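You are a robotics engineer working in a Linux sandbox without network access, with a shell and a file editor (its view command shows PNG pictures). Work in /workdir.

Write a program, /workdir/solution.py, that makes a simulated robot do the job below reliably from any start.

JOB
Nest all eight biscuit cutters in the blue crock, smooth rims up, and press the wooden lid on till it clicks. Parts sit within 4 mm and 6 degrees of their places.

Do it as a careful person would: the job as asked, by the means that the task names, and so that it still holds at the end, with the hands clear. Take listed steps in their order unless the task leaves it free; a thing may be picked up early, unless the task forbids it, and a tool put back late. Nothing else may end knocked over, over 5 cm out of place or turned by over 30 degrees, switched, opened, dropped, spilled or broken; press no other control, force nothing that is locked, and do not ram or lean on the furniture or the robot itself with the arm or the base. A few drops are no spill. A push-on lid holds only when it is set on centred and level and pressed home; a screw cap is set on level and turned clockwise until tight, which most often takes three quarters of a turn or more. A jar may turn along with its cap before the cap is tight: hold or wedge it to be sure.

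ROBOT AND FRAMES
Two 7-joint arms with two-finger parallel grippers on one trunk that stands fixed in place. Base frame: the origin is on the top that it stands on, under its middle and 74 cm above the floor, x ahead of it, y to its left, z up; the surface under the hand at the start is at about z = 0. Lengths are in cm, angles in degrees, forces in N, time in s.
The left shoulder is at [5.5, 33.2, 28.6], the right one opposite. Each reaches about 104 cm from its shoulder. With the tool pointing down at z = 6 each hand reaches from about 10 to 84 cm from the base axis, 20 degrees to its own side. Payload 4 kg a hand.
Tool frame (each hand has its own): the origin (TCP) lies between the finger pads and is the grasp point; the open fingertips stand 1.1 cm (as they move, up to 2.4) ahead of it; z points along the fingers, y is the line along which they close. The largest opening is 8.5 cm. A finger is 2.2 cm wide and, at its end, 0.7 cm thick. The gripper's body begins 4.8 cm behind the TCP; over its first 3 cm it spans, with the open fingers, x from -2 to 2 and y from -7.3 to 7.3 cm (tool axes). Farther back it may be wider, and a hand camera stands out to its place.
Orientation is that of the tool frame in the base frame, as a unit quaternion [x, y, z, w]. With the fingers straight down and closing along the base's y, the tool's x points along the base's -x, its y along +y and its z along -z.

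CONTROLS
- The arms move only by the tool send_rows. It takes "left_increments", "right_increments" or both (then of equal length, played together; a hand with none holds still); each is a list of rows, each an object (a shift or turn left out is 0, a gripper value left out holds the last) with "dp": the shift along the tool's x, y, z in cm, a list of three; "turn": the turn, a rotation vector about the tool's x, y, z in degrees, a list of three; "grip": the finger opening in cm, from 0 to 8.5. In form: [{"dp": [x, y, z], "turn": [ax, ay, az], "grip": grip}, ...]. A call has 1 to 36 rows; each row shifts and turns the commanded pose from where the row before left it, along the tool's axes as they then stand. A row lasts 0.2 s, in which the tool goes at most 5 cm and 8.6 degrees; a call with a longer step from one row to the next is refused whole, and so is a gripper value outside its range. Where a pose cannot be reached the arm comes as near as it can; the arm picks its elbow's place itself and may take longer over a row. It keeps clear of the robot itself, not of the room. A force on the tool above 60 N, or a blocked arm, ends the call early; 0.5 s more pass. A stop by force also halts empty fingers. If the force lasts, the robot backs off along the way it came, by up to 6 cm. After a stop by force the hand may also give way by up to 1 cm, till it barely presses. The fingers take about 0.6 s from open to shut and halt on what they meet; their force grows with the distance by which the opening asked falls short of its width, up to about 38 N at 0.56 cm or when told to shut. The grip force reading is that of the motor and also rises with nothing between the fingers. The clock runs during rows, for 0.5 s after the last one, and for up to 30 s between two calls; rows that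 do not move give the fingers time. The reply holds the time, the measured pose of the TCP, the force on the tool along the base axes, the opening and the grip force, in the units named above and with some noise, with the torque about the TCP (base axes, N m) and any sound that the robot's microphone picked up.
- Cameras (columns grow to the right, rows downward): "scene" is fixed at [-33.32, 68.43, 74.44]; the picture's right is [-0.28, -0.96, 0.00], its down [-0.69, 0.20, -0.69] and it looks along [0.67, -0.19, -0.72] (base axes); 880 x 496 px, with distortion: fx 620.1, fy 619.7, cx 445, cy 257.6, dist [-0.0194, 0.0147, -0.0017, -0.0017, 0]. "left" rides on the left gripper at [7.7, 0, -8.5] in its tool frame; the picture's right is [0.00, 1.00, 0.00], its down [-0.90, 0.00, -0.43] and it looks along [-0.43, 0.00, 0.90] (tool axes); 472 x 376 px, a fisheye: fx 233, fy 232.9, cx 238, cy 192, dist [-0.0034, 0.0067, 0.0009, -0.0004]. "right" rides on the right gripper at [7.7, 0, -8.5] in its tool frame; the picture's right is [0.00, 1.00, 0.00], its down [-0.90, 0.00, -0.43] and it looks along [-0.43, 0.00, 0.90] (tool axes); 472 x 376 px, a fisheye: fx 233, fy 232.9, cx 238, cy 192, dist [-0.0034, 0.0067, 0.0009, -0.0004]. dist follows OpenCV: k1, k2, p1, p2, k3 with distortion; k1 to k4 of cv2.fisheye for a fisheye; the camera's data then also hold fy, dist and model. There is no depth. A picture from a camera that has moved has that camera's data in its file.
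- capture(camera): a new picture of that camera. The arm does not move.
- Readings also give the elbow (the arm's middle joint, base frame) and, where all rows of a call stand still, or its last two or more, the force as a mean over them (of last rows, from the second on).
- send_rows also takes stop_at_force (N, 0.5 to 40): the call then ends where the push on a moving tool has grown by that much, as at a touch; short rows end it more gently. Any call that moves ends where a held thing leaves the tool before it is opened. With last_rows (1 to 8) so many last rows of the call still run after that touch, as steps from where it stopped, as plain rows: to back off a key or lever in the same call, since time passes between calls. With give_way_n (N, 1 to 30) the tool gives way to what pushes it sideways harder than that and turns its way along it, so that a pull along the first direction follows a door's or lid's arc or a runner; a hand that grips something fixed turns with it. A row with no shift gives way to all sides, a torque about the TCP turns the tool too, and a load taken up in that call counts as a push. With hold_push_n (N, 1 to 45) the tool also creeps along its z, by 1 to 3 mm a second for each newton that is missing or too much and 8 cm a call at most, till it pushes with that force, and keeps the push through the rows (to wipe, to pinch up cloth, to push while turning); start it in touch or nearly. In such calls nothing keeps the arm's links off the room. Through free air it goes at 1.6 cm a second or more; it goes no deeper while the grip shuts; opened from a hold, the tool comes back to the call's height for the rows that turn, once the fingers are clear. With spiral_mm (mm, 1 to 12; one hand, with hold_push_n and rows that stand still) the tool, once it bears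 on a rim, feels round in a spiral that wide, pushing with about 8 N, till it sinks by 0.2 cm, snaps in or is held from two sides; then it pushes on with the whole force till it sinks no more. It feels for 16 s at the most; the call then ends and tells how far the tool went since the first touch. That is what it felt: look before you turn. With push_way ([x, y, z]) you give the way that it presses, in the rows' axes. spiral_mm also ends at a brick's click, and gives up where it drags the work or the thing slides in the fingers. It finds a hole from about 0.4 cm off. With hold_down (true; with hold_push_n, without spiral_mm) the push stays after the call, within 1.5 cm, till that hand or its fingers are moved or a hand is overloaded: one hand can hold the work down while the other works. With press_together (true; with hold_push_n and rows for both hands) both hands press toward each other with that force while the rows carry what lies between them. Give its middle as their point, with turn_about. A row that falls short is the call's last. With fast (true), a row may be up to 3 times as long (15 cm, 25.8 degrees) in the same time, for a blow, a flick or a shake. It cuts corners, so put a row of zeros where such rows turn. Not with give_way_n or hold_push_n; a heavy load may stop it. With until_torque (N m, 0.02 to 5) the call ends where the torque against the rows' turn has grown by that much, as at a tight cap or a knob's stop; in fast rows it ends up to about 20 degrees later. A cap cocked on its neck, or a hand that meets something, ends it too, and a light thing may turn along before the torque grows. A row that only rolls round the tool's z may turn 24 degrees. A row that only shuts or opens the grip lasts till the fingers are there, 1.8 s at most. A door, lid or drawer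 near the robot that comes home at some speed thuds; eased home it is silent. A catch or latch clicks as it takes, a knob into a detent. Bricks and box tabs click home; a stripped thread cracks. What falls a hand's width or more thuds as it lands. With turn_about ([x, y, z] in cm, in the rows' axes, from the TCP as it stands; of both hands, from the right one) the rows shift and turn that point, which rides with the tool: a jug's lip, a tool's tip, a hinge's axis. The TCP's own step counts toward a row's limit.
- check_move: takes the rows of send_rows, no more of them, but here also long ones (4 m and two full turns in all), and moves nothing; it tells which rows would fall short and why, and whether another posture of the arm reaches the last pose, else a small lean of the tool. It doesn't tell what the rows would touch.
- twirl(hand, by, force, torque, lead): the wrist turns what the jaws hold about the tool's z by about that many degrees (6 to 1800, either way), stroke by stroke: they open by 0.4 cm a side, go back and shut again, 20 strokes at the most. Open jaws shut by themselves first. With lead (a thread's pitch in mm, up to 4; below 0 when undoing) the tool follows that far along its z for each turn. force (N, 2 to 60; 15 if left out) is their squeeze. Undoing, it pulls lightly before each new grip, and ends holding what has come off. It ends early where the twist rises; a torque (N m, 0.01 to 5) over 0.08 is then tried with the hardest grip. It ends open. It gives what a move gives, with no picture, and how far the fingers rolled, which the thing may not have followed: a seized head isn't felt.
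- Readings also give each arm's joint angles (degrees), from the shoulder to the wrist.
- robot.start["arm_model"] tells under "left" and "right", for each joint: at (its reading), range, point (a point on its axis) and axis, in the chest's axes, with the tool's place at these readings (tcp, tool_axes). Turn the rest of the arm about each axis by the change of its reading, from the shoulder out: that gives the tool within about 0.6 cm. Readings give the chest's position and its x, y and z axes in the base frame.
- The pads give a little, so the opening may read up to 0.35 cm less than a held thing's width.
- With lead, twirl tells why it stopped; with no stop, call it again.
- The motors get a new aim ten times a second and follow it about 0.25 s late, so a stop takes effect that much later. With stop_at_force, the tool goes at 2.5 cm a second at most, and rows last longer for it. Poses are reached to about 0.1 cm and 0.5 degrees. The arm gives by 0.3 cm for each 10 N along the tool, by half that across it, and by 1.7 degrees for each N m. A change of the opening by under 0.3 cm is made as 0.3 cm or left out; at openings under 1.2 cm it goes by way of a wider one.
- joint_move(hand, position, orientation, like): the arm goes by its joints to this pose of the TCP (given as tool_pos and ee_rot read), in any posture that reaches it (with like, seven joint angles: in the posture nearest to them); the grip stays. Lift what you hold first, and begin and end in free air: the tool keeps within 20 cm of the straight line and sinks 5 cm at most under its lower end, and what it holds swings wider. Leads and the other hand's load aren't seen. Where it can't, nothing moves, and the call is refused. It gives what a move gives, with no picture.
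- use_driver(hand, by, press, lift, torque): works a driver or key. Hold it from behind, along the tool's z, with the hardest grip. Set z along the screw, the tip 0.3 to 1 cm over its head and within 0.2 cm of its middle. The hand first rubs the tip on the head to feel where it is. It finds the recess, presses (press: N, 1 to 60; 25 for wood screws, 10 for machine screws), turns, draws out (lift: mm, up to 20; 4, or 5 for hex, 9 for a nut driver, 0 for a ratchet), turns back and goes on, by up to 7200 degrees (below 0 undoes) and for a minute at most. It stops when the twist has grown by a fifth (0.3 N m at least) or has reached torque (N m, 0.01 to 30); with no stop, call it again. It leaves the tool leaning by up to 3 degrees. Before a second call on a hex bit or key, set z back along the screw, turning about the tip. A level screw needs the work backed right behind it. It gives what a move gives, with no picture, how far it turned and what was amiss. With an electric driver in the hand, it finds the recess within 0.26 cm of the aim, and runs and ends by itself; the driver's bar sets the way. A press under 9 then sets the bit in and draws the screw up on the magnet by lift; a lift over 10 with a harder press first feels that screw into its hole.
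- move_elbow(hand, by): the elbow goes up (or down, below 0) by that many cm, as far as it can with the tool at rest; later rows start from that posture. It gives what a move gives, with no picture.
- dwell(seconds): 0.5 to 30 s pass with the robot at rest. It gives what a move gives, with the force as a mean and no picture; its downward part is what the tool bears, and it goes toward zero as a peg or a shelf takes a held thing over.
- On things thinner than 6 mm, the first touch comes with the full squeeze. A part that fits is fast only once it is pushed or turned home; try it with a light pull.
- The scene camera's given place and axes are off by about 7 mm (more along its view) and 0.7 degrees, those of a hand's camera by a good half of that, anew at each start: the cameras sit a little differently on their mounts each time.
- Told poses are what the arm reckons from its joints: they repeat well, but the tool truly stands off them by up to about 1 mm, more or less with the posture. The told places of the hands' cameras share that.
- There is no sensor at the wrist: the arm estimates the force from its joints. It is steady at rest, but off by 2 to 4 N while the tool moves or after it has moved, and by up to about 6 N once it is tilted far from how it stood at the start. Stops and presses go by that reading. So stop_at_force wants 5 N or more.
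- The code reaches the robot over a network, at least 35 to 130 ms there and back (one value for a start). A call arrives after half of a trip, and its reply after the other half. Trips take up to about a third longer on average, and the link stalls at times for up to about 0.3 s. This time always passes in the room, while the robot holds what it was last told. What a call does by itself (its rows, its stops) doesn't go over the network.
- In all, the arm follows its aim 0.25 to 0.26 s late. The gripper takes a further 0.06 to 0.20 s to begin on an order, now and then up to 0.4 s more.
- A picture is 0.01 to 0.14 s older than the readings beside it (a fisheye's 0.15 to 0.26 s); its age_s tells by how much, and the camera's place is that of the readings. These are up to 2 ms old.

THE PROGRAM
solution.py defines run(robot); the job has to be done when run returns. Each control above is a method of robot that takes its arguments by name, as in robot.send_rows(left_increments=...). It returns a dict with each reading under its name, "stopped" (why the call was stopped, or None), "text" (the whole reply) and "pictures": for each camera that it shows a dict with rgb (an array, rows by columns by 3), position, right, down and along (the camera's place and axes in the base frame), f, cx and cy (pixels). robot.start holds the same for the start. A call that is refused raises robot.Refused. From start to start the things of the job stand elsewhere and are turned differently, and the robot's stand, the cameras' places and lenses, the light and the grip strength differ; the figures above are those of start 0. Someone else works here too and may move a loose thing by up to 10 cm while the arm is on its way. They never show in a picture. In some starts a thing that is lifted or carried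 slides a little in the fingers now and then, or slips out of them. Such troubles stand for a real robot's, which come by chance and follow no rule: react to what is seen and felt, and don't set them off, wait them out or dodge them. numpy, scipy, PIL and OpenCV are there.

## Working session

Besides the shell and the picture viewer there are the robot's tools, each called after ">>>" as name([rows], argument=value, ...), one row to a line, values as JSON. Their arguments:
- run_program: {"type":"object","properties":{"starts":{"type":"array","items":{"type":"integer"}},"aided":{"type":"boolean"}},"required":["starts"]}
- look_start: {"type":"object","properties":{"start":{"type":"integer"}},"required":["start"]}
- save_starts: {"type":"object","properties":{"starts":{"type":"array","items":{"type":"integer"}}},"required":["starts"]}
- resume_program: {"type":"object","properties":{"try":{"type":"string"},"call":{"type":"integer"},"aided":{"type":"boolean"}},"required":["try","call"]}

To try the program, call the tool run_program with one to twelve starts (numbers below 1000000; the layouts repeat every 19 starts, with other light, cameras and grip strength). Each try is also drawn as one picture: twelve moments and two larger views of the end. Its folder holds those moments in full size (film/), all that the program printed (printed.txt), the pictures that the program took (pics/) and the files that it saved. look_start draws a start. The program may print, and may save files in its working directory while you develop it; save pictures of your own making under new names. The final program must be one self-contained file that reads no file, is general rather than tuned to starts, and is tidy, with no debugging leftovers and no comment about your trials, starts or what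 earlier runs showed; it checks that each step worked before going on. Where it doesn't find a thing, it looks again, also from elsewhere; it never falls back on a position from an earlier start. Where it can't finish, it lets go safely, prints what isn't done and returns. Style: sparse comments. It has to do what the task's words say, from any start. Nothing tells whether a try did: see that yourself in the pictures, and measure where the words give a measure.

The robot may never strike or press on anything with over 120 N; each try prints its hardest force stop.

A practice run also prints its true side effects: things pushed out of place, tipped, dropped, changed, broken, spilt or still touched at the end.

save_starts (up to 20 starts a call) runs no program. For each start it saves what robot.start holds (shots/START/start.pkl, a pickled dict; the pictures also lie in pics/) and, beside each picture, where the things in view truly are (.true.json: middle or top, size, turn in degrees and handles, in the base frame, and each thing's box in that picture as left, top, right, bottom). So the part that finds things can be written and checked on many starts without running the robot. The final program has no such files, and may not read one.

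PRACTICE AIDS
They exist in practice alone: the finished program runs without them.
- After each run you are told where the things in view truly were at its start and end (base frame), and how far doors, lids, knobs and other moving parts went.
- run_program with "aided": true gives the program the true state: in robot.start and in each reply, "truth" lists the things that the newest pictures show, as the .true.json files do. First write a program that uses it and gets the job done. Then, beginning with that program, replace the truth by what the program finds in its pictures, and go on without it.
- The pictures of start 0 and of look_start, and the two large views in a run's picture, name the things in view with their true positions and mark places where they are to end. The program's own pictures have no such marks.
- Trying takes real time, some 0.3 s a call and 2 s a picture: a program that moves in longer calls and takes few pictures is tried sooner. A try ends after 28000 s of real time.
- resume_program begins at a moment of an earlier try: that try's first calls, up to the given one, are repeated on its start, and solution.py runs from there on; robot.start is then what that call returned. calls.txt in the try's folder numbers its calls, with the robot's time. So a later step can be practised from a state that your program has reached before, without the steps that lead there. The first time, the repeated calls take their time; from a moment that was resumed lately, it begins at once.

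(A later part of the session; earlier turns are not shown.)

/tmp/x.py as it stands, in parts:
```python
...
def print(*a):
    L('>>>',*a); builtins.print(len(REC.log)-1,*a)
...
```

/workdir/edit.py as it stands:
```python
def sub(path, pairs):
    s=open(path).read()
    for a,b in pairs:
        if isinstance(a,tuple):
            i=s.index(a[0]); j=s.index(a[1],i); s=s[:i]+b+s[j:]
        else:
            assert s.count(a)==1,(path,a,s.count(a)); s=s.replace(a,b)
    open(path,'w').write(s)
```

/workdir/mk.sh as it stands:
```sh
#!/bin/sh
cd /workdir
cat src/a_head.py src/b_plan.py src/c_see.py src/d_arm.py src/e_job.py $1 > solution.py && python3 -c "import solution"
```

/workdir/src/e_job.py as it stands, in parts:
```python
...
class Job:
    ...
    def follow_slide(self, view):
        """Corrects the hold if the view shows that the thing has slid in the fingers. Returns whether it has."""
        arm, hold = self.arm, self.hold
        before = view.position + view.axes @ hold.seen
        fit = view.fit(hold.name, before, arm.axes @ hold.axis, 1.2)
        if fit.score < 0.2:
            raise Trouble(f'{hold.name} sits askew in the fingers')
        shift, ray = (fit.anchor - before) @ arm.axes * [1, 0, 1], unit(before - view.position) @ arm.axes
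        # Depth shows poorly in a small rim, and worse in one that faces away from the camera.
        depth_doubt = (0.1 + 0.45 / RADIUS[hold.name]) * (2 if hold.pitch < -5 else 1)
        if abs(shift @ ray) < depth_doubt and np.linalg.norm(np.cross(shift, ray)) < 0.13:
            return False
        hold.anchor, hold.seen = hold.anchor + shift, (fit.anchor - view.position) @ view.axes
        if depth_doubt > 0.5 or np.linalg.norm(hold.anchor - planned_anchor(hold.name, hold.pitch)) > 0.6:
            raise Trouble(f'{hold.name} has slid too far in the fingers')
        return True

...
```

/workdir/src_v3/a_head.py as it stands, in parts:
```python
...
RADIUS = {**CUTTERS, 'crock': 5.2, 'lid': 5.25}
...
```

```bash
cd /workdir && cat > t46.py <<'E'
import glob,re,sys,numpy as np
np.set_printoptions(precision=2,suppress=True,linewidth=200)
ray=np.array([-7.7,0,8.8]); ray/=np.linalg.norm(ray); lat=np.array([ray[2],0,-ray[0]])
rows=[]
for f in sorted(sum([glob.glob(f'runs/{p}_*/dev.txt') for p in sys.argv[1:]],[])):
    ph=0; tag=''; prev=None
    for l in open(f):
        m=re.match(r'\s*(\d+)\s+[\d.]+ [lr] (\S+).* ph (-?\d+)',l)
        if m:
            ph=int(m[3]); tag=m[2]
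            if 'grip' in tag: prev=np.zeros(3)
        m=re.match(r'\s*HELD (\w+) raw \[(.*?)\] s([\d.]+) (SLID)? ?left \[(.*?)\]',l)
        if m:
            raw=np.array(m[2].split(),float); left=np.array(m[5].split(),float)
            true=left+(raw*[1,0,1] if m[4] else 0)
            rows.append((f[5:-8],m[1],ph,'travel' in tag,bool(m[4]),raw,true,float(m[3])))
print(len(rows))
for r in rows:
    if r[4] or np.linalg.norm(r[6][[0,2]])>0.2:
        print(r[0],r[1],'ph',r[2],'1st' if r[3] else '2nd','SLID' if r[4] else '----','raw',r[5][[0,2]],'true',r[6][[0,2]],'| depth raw %.2f true %.2f lat raw %.2f true %.2f s %.2f'%(r[5]@ray,r[6]@ray,r[5]@lat,r[6]@lat,r[7]))
for n in ['white','teal','green','yellow','orange','red','pink','purple','lid']:
    for first in (True,False):
        e=np.array([((r[5]-r[6])@ray,(r[5]-r[6])@lat) for r in rows if r[1]==n and r[3]==first])
        print(n,first,len(e),'mean',e.mean(0),'std',e.std(0),'max',abs(e).max(0))
E
python3 t46.py 012 014 015 016 017 020 022 024 025 | cut -c1-190
```

```text
449
015_start16 teal ph 30 1st SLID raw [-0.2  -0.44] true [-0.2  -0.48] | depth raw -0.20 true -0.23 lat raw -0.44 true -0.47 s 0.61
015_start29 orange ph 0 1st SLID raw [-0.15  0.29] true [ 0.04 -0.04] | depth raw 0.32 true -0.06 lat raw 0.08 true 0.00 s 0.44
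015_start29 orange ph 0 2nd ---- raw [ 0.02 -0.09] true [ 0.11 -0.32] | depth raw -0.08 true -0.31 lat raw -0.04 true -0.13 s 0.41
015_start32 red ph -40 1st SLID raw [-0.49  0.62] true [ 0.04 -0.05] | depth raw 0.79 true -0.06 lat raw 0.04 true -0.00 s 0.30
015_start49 teal ph 10 1st ---- raw [ 0.03 -0.05] true [0.2  0.06] | depth raw -0.06 true -0.09 lat raw -0.01 true 0.19 s 0.51
016_start0 green ph -40 1st SLID raw [-0.04 -0.37] true [ 0.05 -0.42] | depth raw -0.25 true -0.35 lat raw -0.27 true -0.24 s 0.43
016_start0 yellow ph 0 1st SLID raw [-0.02 -0.55] true [-0.08 -0.58] | depth raw -0.40 true -0.38 lat raw -0.38 true -0.44 s 0.49
016_start5 pink ph 0 2nd SLID raw [ 0.31 -0.44] true [0.09 0.  ] | depth raw -0.54 true -0.06 lat raw -0.06 true 0.07 s 0.48
016_start8 orange ph 0 1st SLID raw [ 0.3 -0.3] true [0.   0.02] | depth raw -0.42 true 0.02 lat raw 0.03 true 0.01 s 0.50
016_start8 orange ph 0 2nd ---- raw [-0.04  0.1 ] true [-0.26  0.25] | depth raw 0.10 true 0.36 lat raw 0.04 true -0.03 s 0.48
022_start205 orange ph -30 2nd SLID raw [-0.45  0.58] true [-0.05  0.05] | depth raw 0.73 true 0.07 lat raw 0.04 true -0.00 s 0.33
022_start205 purple ph 10 2nd SLID raw [ 0.54 -0.53] true [ 0.1  -0.02] | depth raw -0.75 true -0.08 lat raw 0.06 true 0.06 s 0.39
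022_start206 teal ph 30 2nd SLID raw [-0.15 -0.22] true [-0.14 -0.27] | depth raw -0.07 true -0.11 lat raw -0.26 true -0.28 s 0.56
022_start206 green ph 0 1st SLID raw [-0.   -0.37] true [-0.01 -0.36] | depth raw -0.28 true -0.26 lat raw -0.24 true -0.24 s 0.62
022_start206 orange ph 0 1st SLID raw [ 0.31 -1.11] true [-0.01 -0.66] | depth raw -1.04 true -0.49 lat raw -0.50 true -0.44 s 0.51
022_start206 orange ph 0 1st SLID raw [-0.01 -0.63] true [ 0.01 -0.61] | depth raw -0.47 true -0.47 lat raw -0.42 true -0.39 s 0.53
022_start206 purple ph 0 2nd SLID raw [ 0.07 -0.42] true [ 0.03 -0.3 ] | depth raw -0.36 true -0.25 lat raw -0.22 true -0.17 s 0.52
024_start207 teal ph 10 1st SLID raw [-0.01 -0.49] true [ 0.01 -0.45] | depth raw -0.36 true -0.35 lat raw -0.33 true -0.29 s 0.53
024_start207 teal ph 10 2nd SLID raw [-0.1  -0.65] true [-0.14 -0.6 ] | depth raw -0.42 true -0.36 lat raw -0.50 true -0.50 s 0.53
024_start207 teal ph 0 2nd SLID raw [ 0.03 -0.6 ] true [ 0.01 -0.6 ] | depth raw -0.47 true -0.46 lat raw -0.37 true -0.39 s 0.52
024_start207 lid ph 0 2nd SLID raw [0.01 0.24] true [0.01 0.29] | depth raw 0.17 true 0.21 lat raw 0.17 true 0.20 s 0.56
024_start214 teal ph 30 1st SLID raw [-0.29 -0.18] true [-0.3  -0.27] | depth raw 0.06 true -0.01 lat raw -0.34 true -0.40 s 0.57
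025_start214 teal ph 30 1st SLID raw [-0.32 -0.18] true [-0.26 -0.33] | depth raw 0.08 true -0.08 lat raw -0.36 true -0.41 s 0.56
025_start214 pink ph 0 2nd SLID raw [ 0.31 -0.4 ] true [ 0.01 -0.03] | depth raw -0.51 true -0.03 lat raw -0.03 true -0.01 s 0.44
white True 33 mean [0.07 0.01] std [0.06 0.05] max [0.2  0.11]
white False 33 mean [0.06 0.01] std [0.06 0.05] max [0.19 0.11]
teal True 21 mean [ 0.   -0.01] std [0.06 0.07] max [0.15 0.2 ]
teal False 21 mean [ 0.01 -0.01] std [0.06 0.05] max [0.15 0.12]
green True 23 mean [ 0.02 -0.02] std [0.09 0.06] max [0.31 0.14]
green False 23 mean [ 0.04 -0.02] std [0.05 0.05] max [0.14 0.14]
yellow True 22 mean [-0.02  0.01] std [0.08 0.05] max [0.19 0.12]
yellow False 22 mean [-0.02  0.01] std [0.08 0.06] max [0.2  0.14]
orange True 25 mean [-0.03  0.01] std [0.21 0.04] max [0.55 0.09]
orange False 23 mean [-0.01  0.  ] std [0.19 0.05] max [0.66 0.1 ]
red True 23 mean [0.05 0.02] std [0.21 0.04] max [0.85 0.1 ]
red False 22 mean [-0.03  0.03] std [0.12 0.04] max [0.29 0.09]
pink True 23 mean [ 0.01 -0.  ] std [0.15 0.06] max [0.37 0.17]
pink False 23 mean [-0.06 -0.01] std [0.22 0.06] max [0.59 0.12]
purple True 23 mean [0.08 0.01] std [0.08 0.05] max [0.24 0.12]
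purple False 23 mean [-0.07  0.  ] std [0.15 0.06] max [0.67 0.11]
lid True 22 mean [ 0.05 -0.01] std [0.06 0.06] max [0.14 0.11]
lid False 44 mean [ 0.03 -0.02] std [0.07 0.05] max [0.22 0.16]
```

```bash
cd /workdir && python3 - <<'E'
from edit import sub
sub('src/e_job.py',[
('''        # Depth shows poorly in a small rim, and worse in one that faces away from the camera.
        depth_doubt = (0.1 + 0.45 / RADIUS[hold.name]) * (2 if hold.pitch < -5 else 1)
''','''        # Depth hardly shows in a small rim, and poorly in one that faces away from the camera.
        small = RADIUS[hold.name] < 2.7
        depth_doubt = 1.0 if small else 0.5 if hold.pitch < -5 else 0.3
'''),
('''        if depth_doubt > 0.5 or np.linalg''','''        if small or np.linalg'''),
])
E
./mk.sh dev_log.py && echo built
```

```text
built
```

>>> run_program(starts=[205,206,211,212,218], aided=true)

```text
start 205: the program ran to its end; ended at 429 s after 302 calls; force stops 0; side effects: none; picture: runs/026_start205/film.png
truly, at the start (base frame, cm): stoneware crock middle [10.0, 64.4, 2.2], turned -28.0 degrees; white biscuit cutter middle [51.7, 57.4, 1.6], turned 108.0 degrees; teal biscuit cutter middle [37.2, 54.4, 1.6], turned 29.0 degrees; green biscuit cutter middle [54.4, 43.1, 1.6], turned 22.0 degrees; yellow biscuit cutter middle [22.7, 62.4, 1.6], turned -159.0 degrees; orange biscuit cutter middle [20.4, 39.0, 1.6], turned 32.0 degrees; red biscuit cutter middle [31.9, 30.8, 1.6], turned 68.0 degrees; pink biscuit cutter middle [40.8, 64.2, 1.6], turned -72.0 degrees; purple biscuit cutter middle [33.5, 41.2, 1.6], turned 152.0 degrees; wooden lid middle [53.7, 29.8, 1.8], turned 101.0 degrees; gingerbread door gable middle [42.4, 11.2, 5.2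], turned -90.0 degrees; gingerbread side wall middle [38.6, 11.2, 3.6], turned -90.0 degrees; gingerbread side wall middle [34.8, 11.2, 3.6], turned -90.0 degrees; gingerbread back gable middle [46.2, 11.2, 5.2], turned -90.0 degrees; wall biscuit holder middle [40.5, 11.2, 0.9], turned -90.0 degrees; gingerbread roof panel middle [27.0, 11.2, 1.1], turned 0.0 degrees
truly, at the end (base frame, cm): stoneware crock middle [10.0, 64.3, 2.2], turned -28.0 degrees; wooden lid middle [10.0, 64.3, 5.4], turned 101.0 degrees; orange lollipop middle [34.8, -30.2, 3.4], turned -90.0 degrees; gingerbread roof panel middle [27.0, -33.2, 1.1], turned 0.0 degrees; garden biscuit holder middle [40.5, -33.2, 1.2], turned -90.0 degrees; striped candy stick middle [24.0, -11.0, 1.2], turned 0.0 degrees; slate platter middle [37.0, -11.0, 1.2], turned -90.0 degrees; stick rest middle [24.0, -11.0, 0.6], turned -90.0 degrees
91 Trying again: green is no longer under the hand
302 All eight cutters are nested and the lid has clicked home.

start 206: the program ran to its end; ended at 395 s after 283 calls; force stops 0; side effects: none; picture: runs/026_start206/film.png
truly, at the start (base frame, cm): stoneware crock middle [33.6, 16.8, 2.2], turned -92.0 degrees; white biscuit cutter middle [48.8, 21.9, 1.6], turned 4.0 degrees; teal biscuit cutter middle [16.6, 29.8, 1.6], turned 173.0 degrees; green biscuit cutter middle [28.9, 2.9, 1.6], turned 103.0 degrees; yellow biscuit cutter middle [34.0, 37.5, 1.6], turned 108.0 degrees; orange biscuit cutter middle [33.5, 28.6, 1.6], turned -159.0 degrees; red biscuit cutter middle [17.4, 10.7, 1.6], turned 60.0 degrees; pink biscuit cutter middle [42.2, 7.1, 1.6], turned -163.0 degrees; purple biscuit cutter middle [22.6, -4.8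, 1.6], turned 176.0 degrees; wooden lid middle [54.7, -1.0, 1.8], turned -55.0 degrees; gingerbread door gable middle [42.4, -18.8, 5.2], turned -90.0 degrees; gingerbread side wall middle [38.6, -18.8, 3.6], turned -90.0 degrees; gingerbread side wall middle [34.8, -18.8, 3.6], turned -90.0 degrees; gingerbread back gable middle [46.2, -18.8, 5.2], turned -90.0 degrees; wall biscuit holder middle [40.5, -18.8, 0.9], turned -90.0 degrees; gingerbread roof panel middle [27.0, -18.8, 1.1], turned 0.0 degrees
truly, at the end (base frame, cm): stoneware crock middle [33.6, 16.8, 2.2], turned -92.0 degrees; white biscuit cutter middle [33.5, 16.9, 2.6], turned 4.0 degrees; teal biscuit cutter middle [33.6, 16.8, 2.6], turned 173.0 degrees; green biscuit cutter middle [33.6, 16.8, 2.6], turned 105.0 degrees; yellow biscuit cutter middle [33.6, 16.8, 2.6], turned 84.0 degrees; orange biscuit cutter middle [33.5, 16.9, 2.6], turned -160.0 degrees; red biscuit cutter middle [33.5, 16.8, 2.6], turned 58.0 degrees; pink biscuit cutter middle [33.6, 16.8, 2.6], turned -173.0 degrees; purple biscuit cutter middle [33.6, 16.7, 2.6], turned -173.0 degrees; wooden lid middle [33.6, 16.8, 5.4], turned -59.0 degrees; gingerbread side wall middle [34.8, -18.8, 3.6], turned -90.0 degrees; gingerbread side wall middle [38.6, -18.8, 3.6], turned -90.0 degrees; gingerbread door gable middle [42.4, -18.8, 5.2], turned -90.0 degrees; wall biscuit holder middle [40.5, -18.8, 0.9], turned -90.0 degrees; gingerbread roof panel middle [27.0, -18.8, 1.1], turned 0.0 degrees; gingerbread back gable middle [46.2, -18.8, 5.2], turned -90.0 degrees
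283 All eight cutters are nested and the lid has clicked home.

start 211: the program ran to its end; ended at 487 s after 323 calls; force stops 0; side effects: none; picture: runs/026_start211/film.png
truly, at the start (base frame, cm): stoneware crock middle [43.7, 26.5, 2.2], turned 11.0 degrees; white biscuit cutter middle [57.8, 38.3, 1.6], turned -71.0 degrees; teal biscuit cutter middle [45.5, 41.1, 1.6], turned -158.0 degrees; green biscuit cutter middle [35.6, 12.6, 1.6], turned 129.0 degrees; yellow biscuit cutter middle [42.7, 51.5, 1.6], turned 103.0 degrees; orange biscuit cutter middle [25.9, 18.4, 1.6], turned 25.0 degrees; red biscuit cutter middle [19.2, 49.4, 1.6], turned -163.0 degrees; pink biscuit cutter middle [16.6, 34.7, 1.6], turned -36.0 degrees; purple biscuit cutter middle [34.2, 24.1, 1.6], turned 78.0 degrees; wooden lid middle [60.1, 21.0, 1.8], turned 180.0 degrees; gingerbread door gable middle [42.4, -8.8, 5.2], turned -90.0 degrees; gingerbread side wall middle [38.6, -8.8, 3.6], turned -90.0 degrees; gingerbread side wall middle [34.8, -8.8, 3.6], turned -90.0 degrees; gingerbread back gable middle [46.2, -8.8, 5.2], turned -90.0 degrees; wall biscuit holder middle [40.5, -8.8, 0.9], turned -90.0 degrees; gingerbread roof panel middle [27.0, -8.8, 1.1], turned 0.0 degrees
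truly, at the end (base frame, cm): stoneware crock middle [43.7, 26.5, 2.2], turned 11.0 degrees; wooden lid middle [43.7, 26.5, 5.4], turned 180.0 degrees; gingerbread door gable middle [42.4, -8.8, 5.2], turned -90.0 degrees; gingerbread side wall middle [38.6, -8.8, 3.6], turned -90.0 degrees; gingerbread side wall middle [34.8, -8.8, 3.6], turned -90.0 degrees; striped candy stick middle [24.0, -31.0, 1.2], turned 0.0 degrees; gingerbread back gable middle [46.2, -8.8, 5.2], turned -90.0 degrees; slate platter middle [37.0, -31.0, 1.2], turned -90.0 degrees; wall biscuit holder middle [40.5, -8.8, 0.9], turned -90.0 degrees; stick rest middle [24.0, -31.0, 0.6], turned -90.0 degrees; gingerbread roof panel middle [27.0, -8.8, 1.1], turned 0.0 degrees; orange lollipop middle [34.8, -50.2, 3.4], turned -90.0 degrees; gingerbread leaflet middle [63.4, -31.0, 13.3], turned -90.0 degrees
323 All eight cutters are nested and the lid has clicked home.

start 212: the program ran to its end; ended at 391 s after 280 calls; force stops 0; side effects: none; picture: runs/026_start212/film.png
truly, at the start (base frame, cm): stoneware crock middle [35.1, 13.3, 2.2], turned -98.0 degrees; white biscuit cutter middle [58.8, 21.0, 1.6], turned 72.0 degrees; teal biscuit cutter middle [45.4, 28.3, 1.6], turned -99.0 degrees; green biscuit cutter middle [23.1, 3.5, 1.6], turned 173.0 degrees; yellow biscuit cutter middle [21.1, 22.6, 1.6], turned -123.0 degrees; orange biscuit cutter middle [31.0, -5.9, 1.6], turned 40.0 degrees; red biscuit cutter middle [21.6, 11.7, 1.6], turned 55.0 degrees; pink biscuit cutter middle [31.3, 39.9, 1.6], turned 100.0 degrees; purple biscuit cutter middle [42.2, -0.2, 1.6], turned -164.0 degrees; wooden lid middle [58.5, 3.2, 1.8], turned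 45.0 degrees; gingerbread door gable middle [42.4, -18.8, 5.2], turned -90.0 degrees; gingerbread side wall middle [38.6, -18.8, 3.6], turned -90.0 degrees; gingerbread side wall middle [34.8, -18.8, 3.6], turned -90.0 degrees; gingerbread back gable middle [46.2, -18.8, 5.2], turned -90.0 degrees; wall biscuit holder middle [40.5, -18.8, 0.9], turned -90.0 degrees; gingerbread roof panel middle [27.0, -18.8, 1.1], turned 0.0 degrees
truly, at the end (base frame, cm): stoneware crock middle [35.0, 13.2, 2.2], turned -98.0 degrees; white biscuit cutter middle [35.1, 13.1, 2.6], turned 73.0 degrees; teal biscuit cutter middle [35.1, 13.2, 2.6], turned -100.0 degrees; green biscuit cutter middle [35.1, 13.2, 2.6], turned 172.0 degrees; yellow biscuit cutter middle [35.1, 13.2, 2.6], turned -121.0 degrees; orange biscuit cutter middle [35.0, 13.2, 2.6], turned 38.0 degrees; red biscuit cutter middle [34.9, 13.2, 2.6], turned 53.0 degrees; pink biscuit cutter middle [35.0, 13.2, 2.6], turned 104.0 degrees; purple biscuit cutter middle [35.1, 13.2, 2.6], turned -174.0 degrees; wooden lid middle [35.0, 13.2, 5.4], turned 45.0 degrees; gingerbread side wall middle [34.8, -18.8, 3.6], turned -90.0 degrees; gingerbread side wall middle [38.6, -18.8, 3.6], turned -90.0 degrees; gingerbread door gable middle [42.4, -18.8, 5.2], turned -90.0 degrees; gingerbread back gable middle [46.2, -18.8, 5.2], turned -90.0 degrees; wall biscuit holder middle [40.5, -18.8, 0.9], turned -90.0 degrees; gingerbread roof panel middle [27.0, -18.8, 1.1], turned 0.0 degrees
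280 All eight cutters are nested and the lid has clicked home.

start 218: the program ran to its end; ended at 398 s after 277 calls; force stops 0; side effects: none; picture: runs/026_start218/film.png
truly, at the start (base frame, cm): stoneware crock middle [35.4, 12.9, 2.2], turned 167.0 degrees; white biscuit cutter middle [56.3, 21.5, 1.6], turned -68.0 degrees; teal biscuit cutter middle [19.9, 17.6, 1.6], turned -62.0 degrees; green biscuit cutter middle [43.2, 25.0, 1.6], turned 4.0 degrees; yellow biscuit cutter middle [31.5, 35.8, 1.6], turned 59.0 degrees; orange biscuit cutter middle [37.5, -0.7, 1.6], turned 107.0 degrees; red biscuit cutter middle [32.9, 24.0, 1.6], turned -158.0 degrees; pink biscuit cutter middle [19.1, 5.5, 1.6], turned 62.0 degrees; purple biscuit cutter middle [23.2, 33.3, 1.6], turned 57.0 degrees; wooden lid middle [55.3, 5.4, 1.8], turned 61.0 degrees; gingerbread door gable middle [42.4, -18.8, 5.2], turned -90.0 degrees; gingerbread side wall middle [38.6, -18.8, 3.6], turned -90.0 degrees; gingerbread side wall middle [34.8, -18.8, 3.6], turned -90.0 degrees; gingerbread back gable middle [46.2, -18.8, 5.2], turned -90.0 degrees; wall biscuit holder middle [40.5, -18.8, 0.9], turned -90.0 degrees; gingerbread roof panel middle [27.0, -18.8, 1.1], turned 0.0 degrees
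truly, at the end (base frame, cm): stoneware crock middle [35.5, 12.9, 2.2], turned 167.0 degrees; white biscuit cutter middle [35.6, 12.9, 2.6], turned -68.0 degrees; teal biscuit cutter middle [35.6, 12.9, 2.6], turned -61.0 degrees; green biscuit cutter middle [35.5, 12.9, 2.6], turned 5.0 degrees; yellow biscuit cutter middle [35.5, 12.9, 2.6], turned 57.0 degrees; orange biscuit cutter middle [35.3, 13.0, 2.6], turned 109.0 degrees; red biscuit cutter middle [35.4, 12.9, 2.6], turned -158.0 degrees; pink biscuit cutter middle [35.4, 12.9, 2.6], turned 59.0 degrees; purple biscuit cutter middle [35.4, 12.9, 2.6], turned 60.0 degrees; wooden lid middle [35.5, 12.9, 5.4], turned 61.0 degrees; gingerbread side wall middle [34.8, -18.8, 3.6], turned -90.0 degrees; gingerbread side wall middle [38.6, -18.8, 3.6], turned -90.0 degrees; gingerbread door gable middle [42.4, -18.8, 5.2], turned -90.0 degrees; gingerbread back gable middle [46.2, -18.8, 5.2], turned -90.0 degrees; wall biscuit holder middle [40.5, -18.8, 0.9], turned -90.0 degrees; gingerbread roof panel middle [27.0, -18.8, 1.1], turned 0.0 degrees
277 All eight cutters are nested and the lid has clicked home.
```

```bash
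cd /workdir && for s in 205 206 211 212 218; do echo == $s $(grep -E "NEST" runs/026_start$s/dev.txt | awk '!/False/' | uniq -w 17 | sed -E 's/.*True (\[[^]]*\]).*true (.*)/\1/' | tr '\n' ' '); done; python3 t46.py 026 | head -8 | cut -c1-190; python3 ev.py 026 | cut -c1-200
```

```text
== 205 [-0.04 -0.07] [0.04 0.05] [ 0.02 -0.01] [ 0.18 -0.11] [-0.03 0. ] [ 0.09 -0.04] [ 0.02 -0.04] [ 0.04 -0.06]
== 206 [-0.05 0. ] [-0.01 -0.06] [ 0.03 -0.01] [0.05 0.03] [-0.06 0.06] [-0.06 0.03] [-0.06 -0.01] [-0.02 -0.03]
== 211 [0.07 0.01] [ 0.03 -0.07] [-0.03 -0.09] [0.12 0.02] [-0.04 -0.02] [0.06 0.01] [-0.11 0.03] [ 0. -0.09]
== 212 [ 0.09 -0.06] [-0. 0.] [0.01 0.02] [ 0.06 -0.03] [-0.02 -0.1 ] [-0.08 -0.09] [-0.15 -0.03] [ 0. -0.04]
== 218 [0.11 0.01] [0.28 0.08] [0.15 0.08] [0.04 0. ] [-0.02 0. ] [-0. 0.01] [0.04 0.02] [-0.02 0.01]
95
026_start206 green ph 0 1st SLID raw [ 0.01 -0.44] true [ 0.   -0.41] | depth raw -0.34 true -0.31 lat raw -0.28 true -0.27 s 0.60
026_start212 yellow ph 0 1st SLID raw [-0.17 -0.25] true [ 0.09 -0.53] | depth raw -0.08 true -0.46 lat raw -0.29 true -0.28 s 0.43
026_start212 yellow ph 0 2nd SLID raw [ 0.21 -0.31] true [ 0.28 -0.28] | depth raw -0.37 true -0.40 lat raw -0.05 true 0.03 s 0.51
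white True 5 mean [0.04 0.02] std [0.08 0.05] max [0.15 0.11]
white False 5 mean [ 0.01 -0.  ] std [0.06 0.04] max [0.1  0.06]
teal True 5 mean [-0.07  0.04] std [0.04 0.05] max [0.13 0.11]
teal False 5 mean [-0.04  0.01] std [0.06 0.08] max [0.12 0.11]
== runs/026_start205 303
  slide 40 joint_move:line_up/travel/swing/joint_move white [ 0.   -0.02 -0.01] tilt 3 w 8.24
  slide 41 joint_move:line_up/travel/swing/joint_move white [0.12 0.05 0.03] tilt 0 w 8.24
  moved 88 89 send_rows:pick/move green [54.4 43.1  1.6] [60.4 43.4  1.6] tilt 0 tcp [54.36 43.09  6.98]
  slide 108 joint_move:line_up/travel/swing/joint_move green [-0.11 -0.01 -0.04] tilt 4 w 6.64
  slide 109 joint_move:line_up/travel/swing/joint_move green [0.07 0.01 0.03] tilt 0 w 6.64
  slide 225 joint_move:line_up/travel/swing/joint_move pink [-0.07  0.02  0.02] tilt 3 w 3.39
  slide 226 joint_move:line_up/travel/swing/joint_move pink [-0.01 -0.02  0.03] tilt 0 w 3.39
== runs/026_start206 284
  slide 93 joint_move:line_up/travel/swing/joint_move green [ 0.06 -0.1  -0.37] tilt 0 w 6.6
  slide 278 send_rows:close lid [-0.09  0.02 -0.25] tilt 0 w 2.49
== runs/026_start211 324
  slide 117 joint_move:set_down/travel/swing/joint_move yellow [ 0.07  0.01 -0.03] tilt 2 w 5.83
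  slide 118 joint_move:set_down/travel/swing/joint_move yellow [ 0.01 -0.04  0.02] tilt 0 w 5.83
== runs/026_start212 281
  slide 119 joint_move:line_up/travel/swing/joint_move yellow [-0.05  0.06 -0.5 ] tilt 0 w 5.8
== runs/026_start218 278
  moved 102 103 joint_move:pick/travel/swing/joint_move purple [23.2 33.3  1.6] [21.2 38.3  1.6] tilt 0 tcp [24.67 31.91  7.29]
```

```bash
cd /workdir && ./mk.sh && cp solution.py final_027.py && diff final_021.py solution.py; awk 'length>120' solution.py | wc -l; python3 -m pyflakes solution.py 2>&1 | head; grep -nE "open\(|truth|pickle" solution.py
```

```text
869a870,874
>     @property
>     def foot(self):
>         """Where the middle of the held thing's underside is."""
>         return self.arm.position + self.arm.axes @ self.hold.foot
> 
1039,1040c1044,1046
<         # Depth shows poorly in a small rim, and worse in one that faces away from the camera.
<         depth_doubt = (0.1 + 0.45 / RADIUS[hold.name]) * (2 if hold.pitch < -5 else 1)
---
>         # Depth hardly shows in a small rim, and poorly in one that faces away from the camera.
>         small = RADIUS[hold.name] < 2.7
>         depth_doubt = 1.0 if small else 0.5 if hold.pitch < -5 else 0.3
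1044c1050
<         if depth_doubt > 0.5 or np.linalg.norm(hold.anchor - planned_anchor(hold.name, hold.pitch)) > 0.6:
---
>         if small or np.linalg.norm(hold.anchor - planned_anchor(hold.name, hold.pitch)) > 0.6:
1193c1199
<         """Brings the held thing just over the crock. Returns the pose to lower it to and the pose to look from."""
---
>         """Brings the held thing just over the crock. Returns a pose down in it, its middle and a pose to look from."""
1207c1213
<         centre = self.hole(view)
---
>         middle, hole = self.scene.place('crock'), self.hole(view)
1210c1216
<             return pose_at(arm.side, np.array([*centre[:2], height]), hold.foot, yaw, hold.pitch)
---
>             return pose_at(arm.side, np.array([*hole[:2], height]), hold.foot, yaw, hold.pitch)
1219c1225
<         miss = centre - arm.position - arm.axes @ hold.foot
---
>         miss = hole - self.foot
1221c1227
<         return shifted(nest_poses(arm.side, hold.name, centre, hold.anchor, yaw, hold.pitch), miss), lookout
---
>         return shifted(nest_poses(arm.side, hold.name, hole, hold.anchor, yaw, hold.pitch), miss), middle, lookout
1239c1245
<     def nest(self, goal, lookout):
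---
>     def nest(self, goal, middle, lookout):
1242a1249,1250
>         # Going over to the middle also nudges back any outer cutter that has landed off it.
>         self.feel_down(shifted(self.arm.pose, middle - self.foot))
0
python3.13: No module named pyflakes
```

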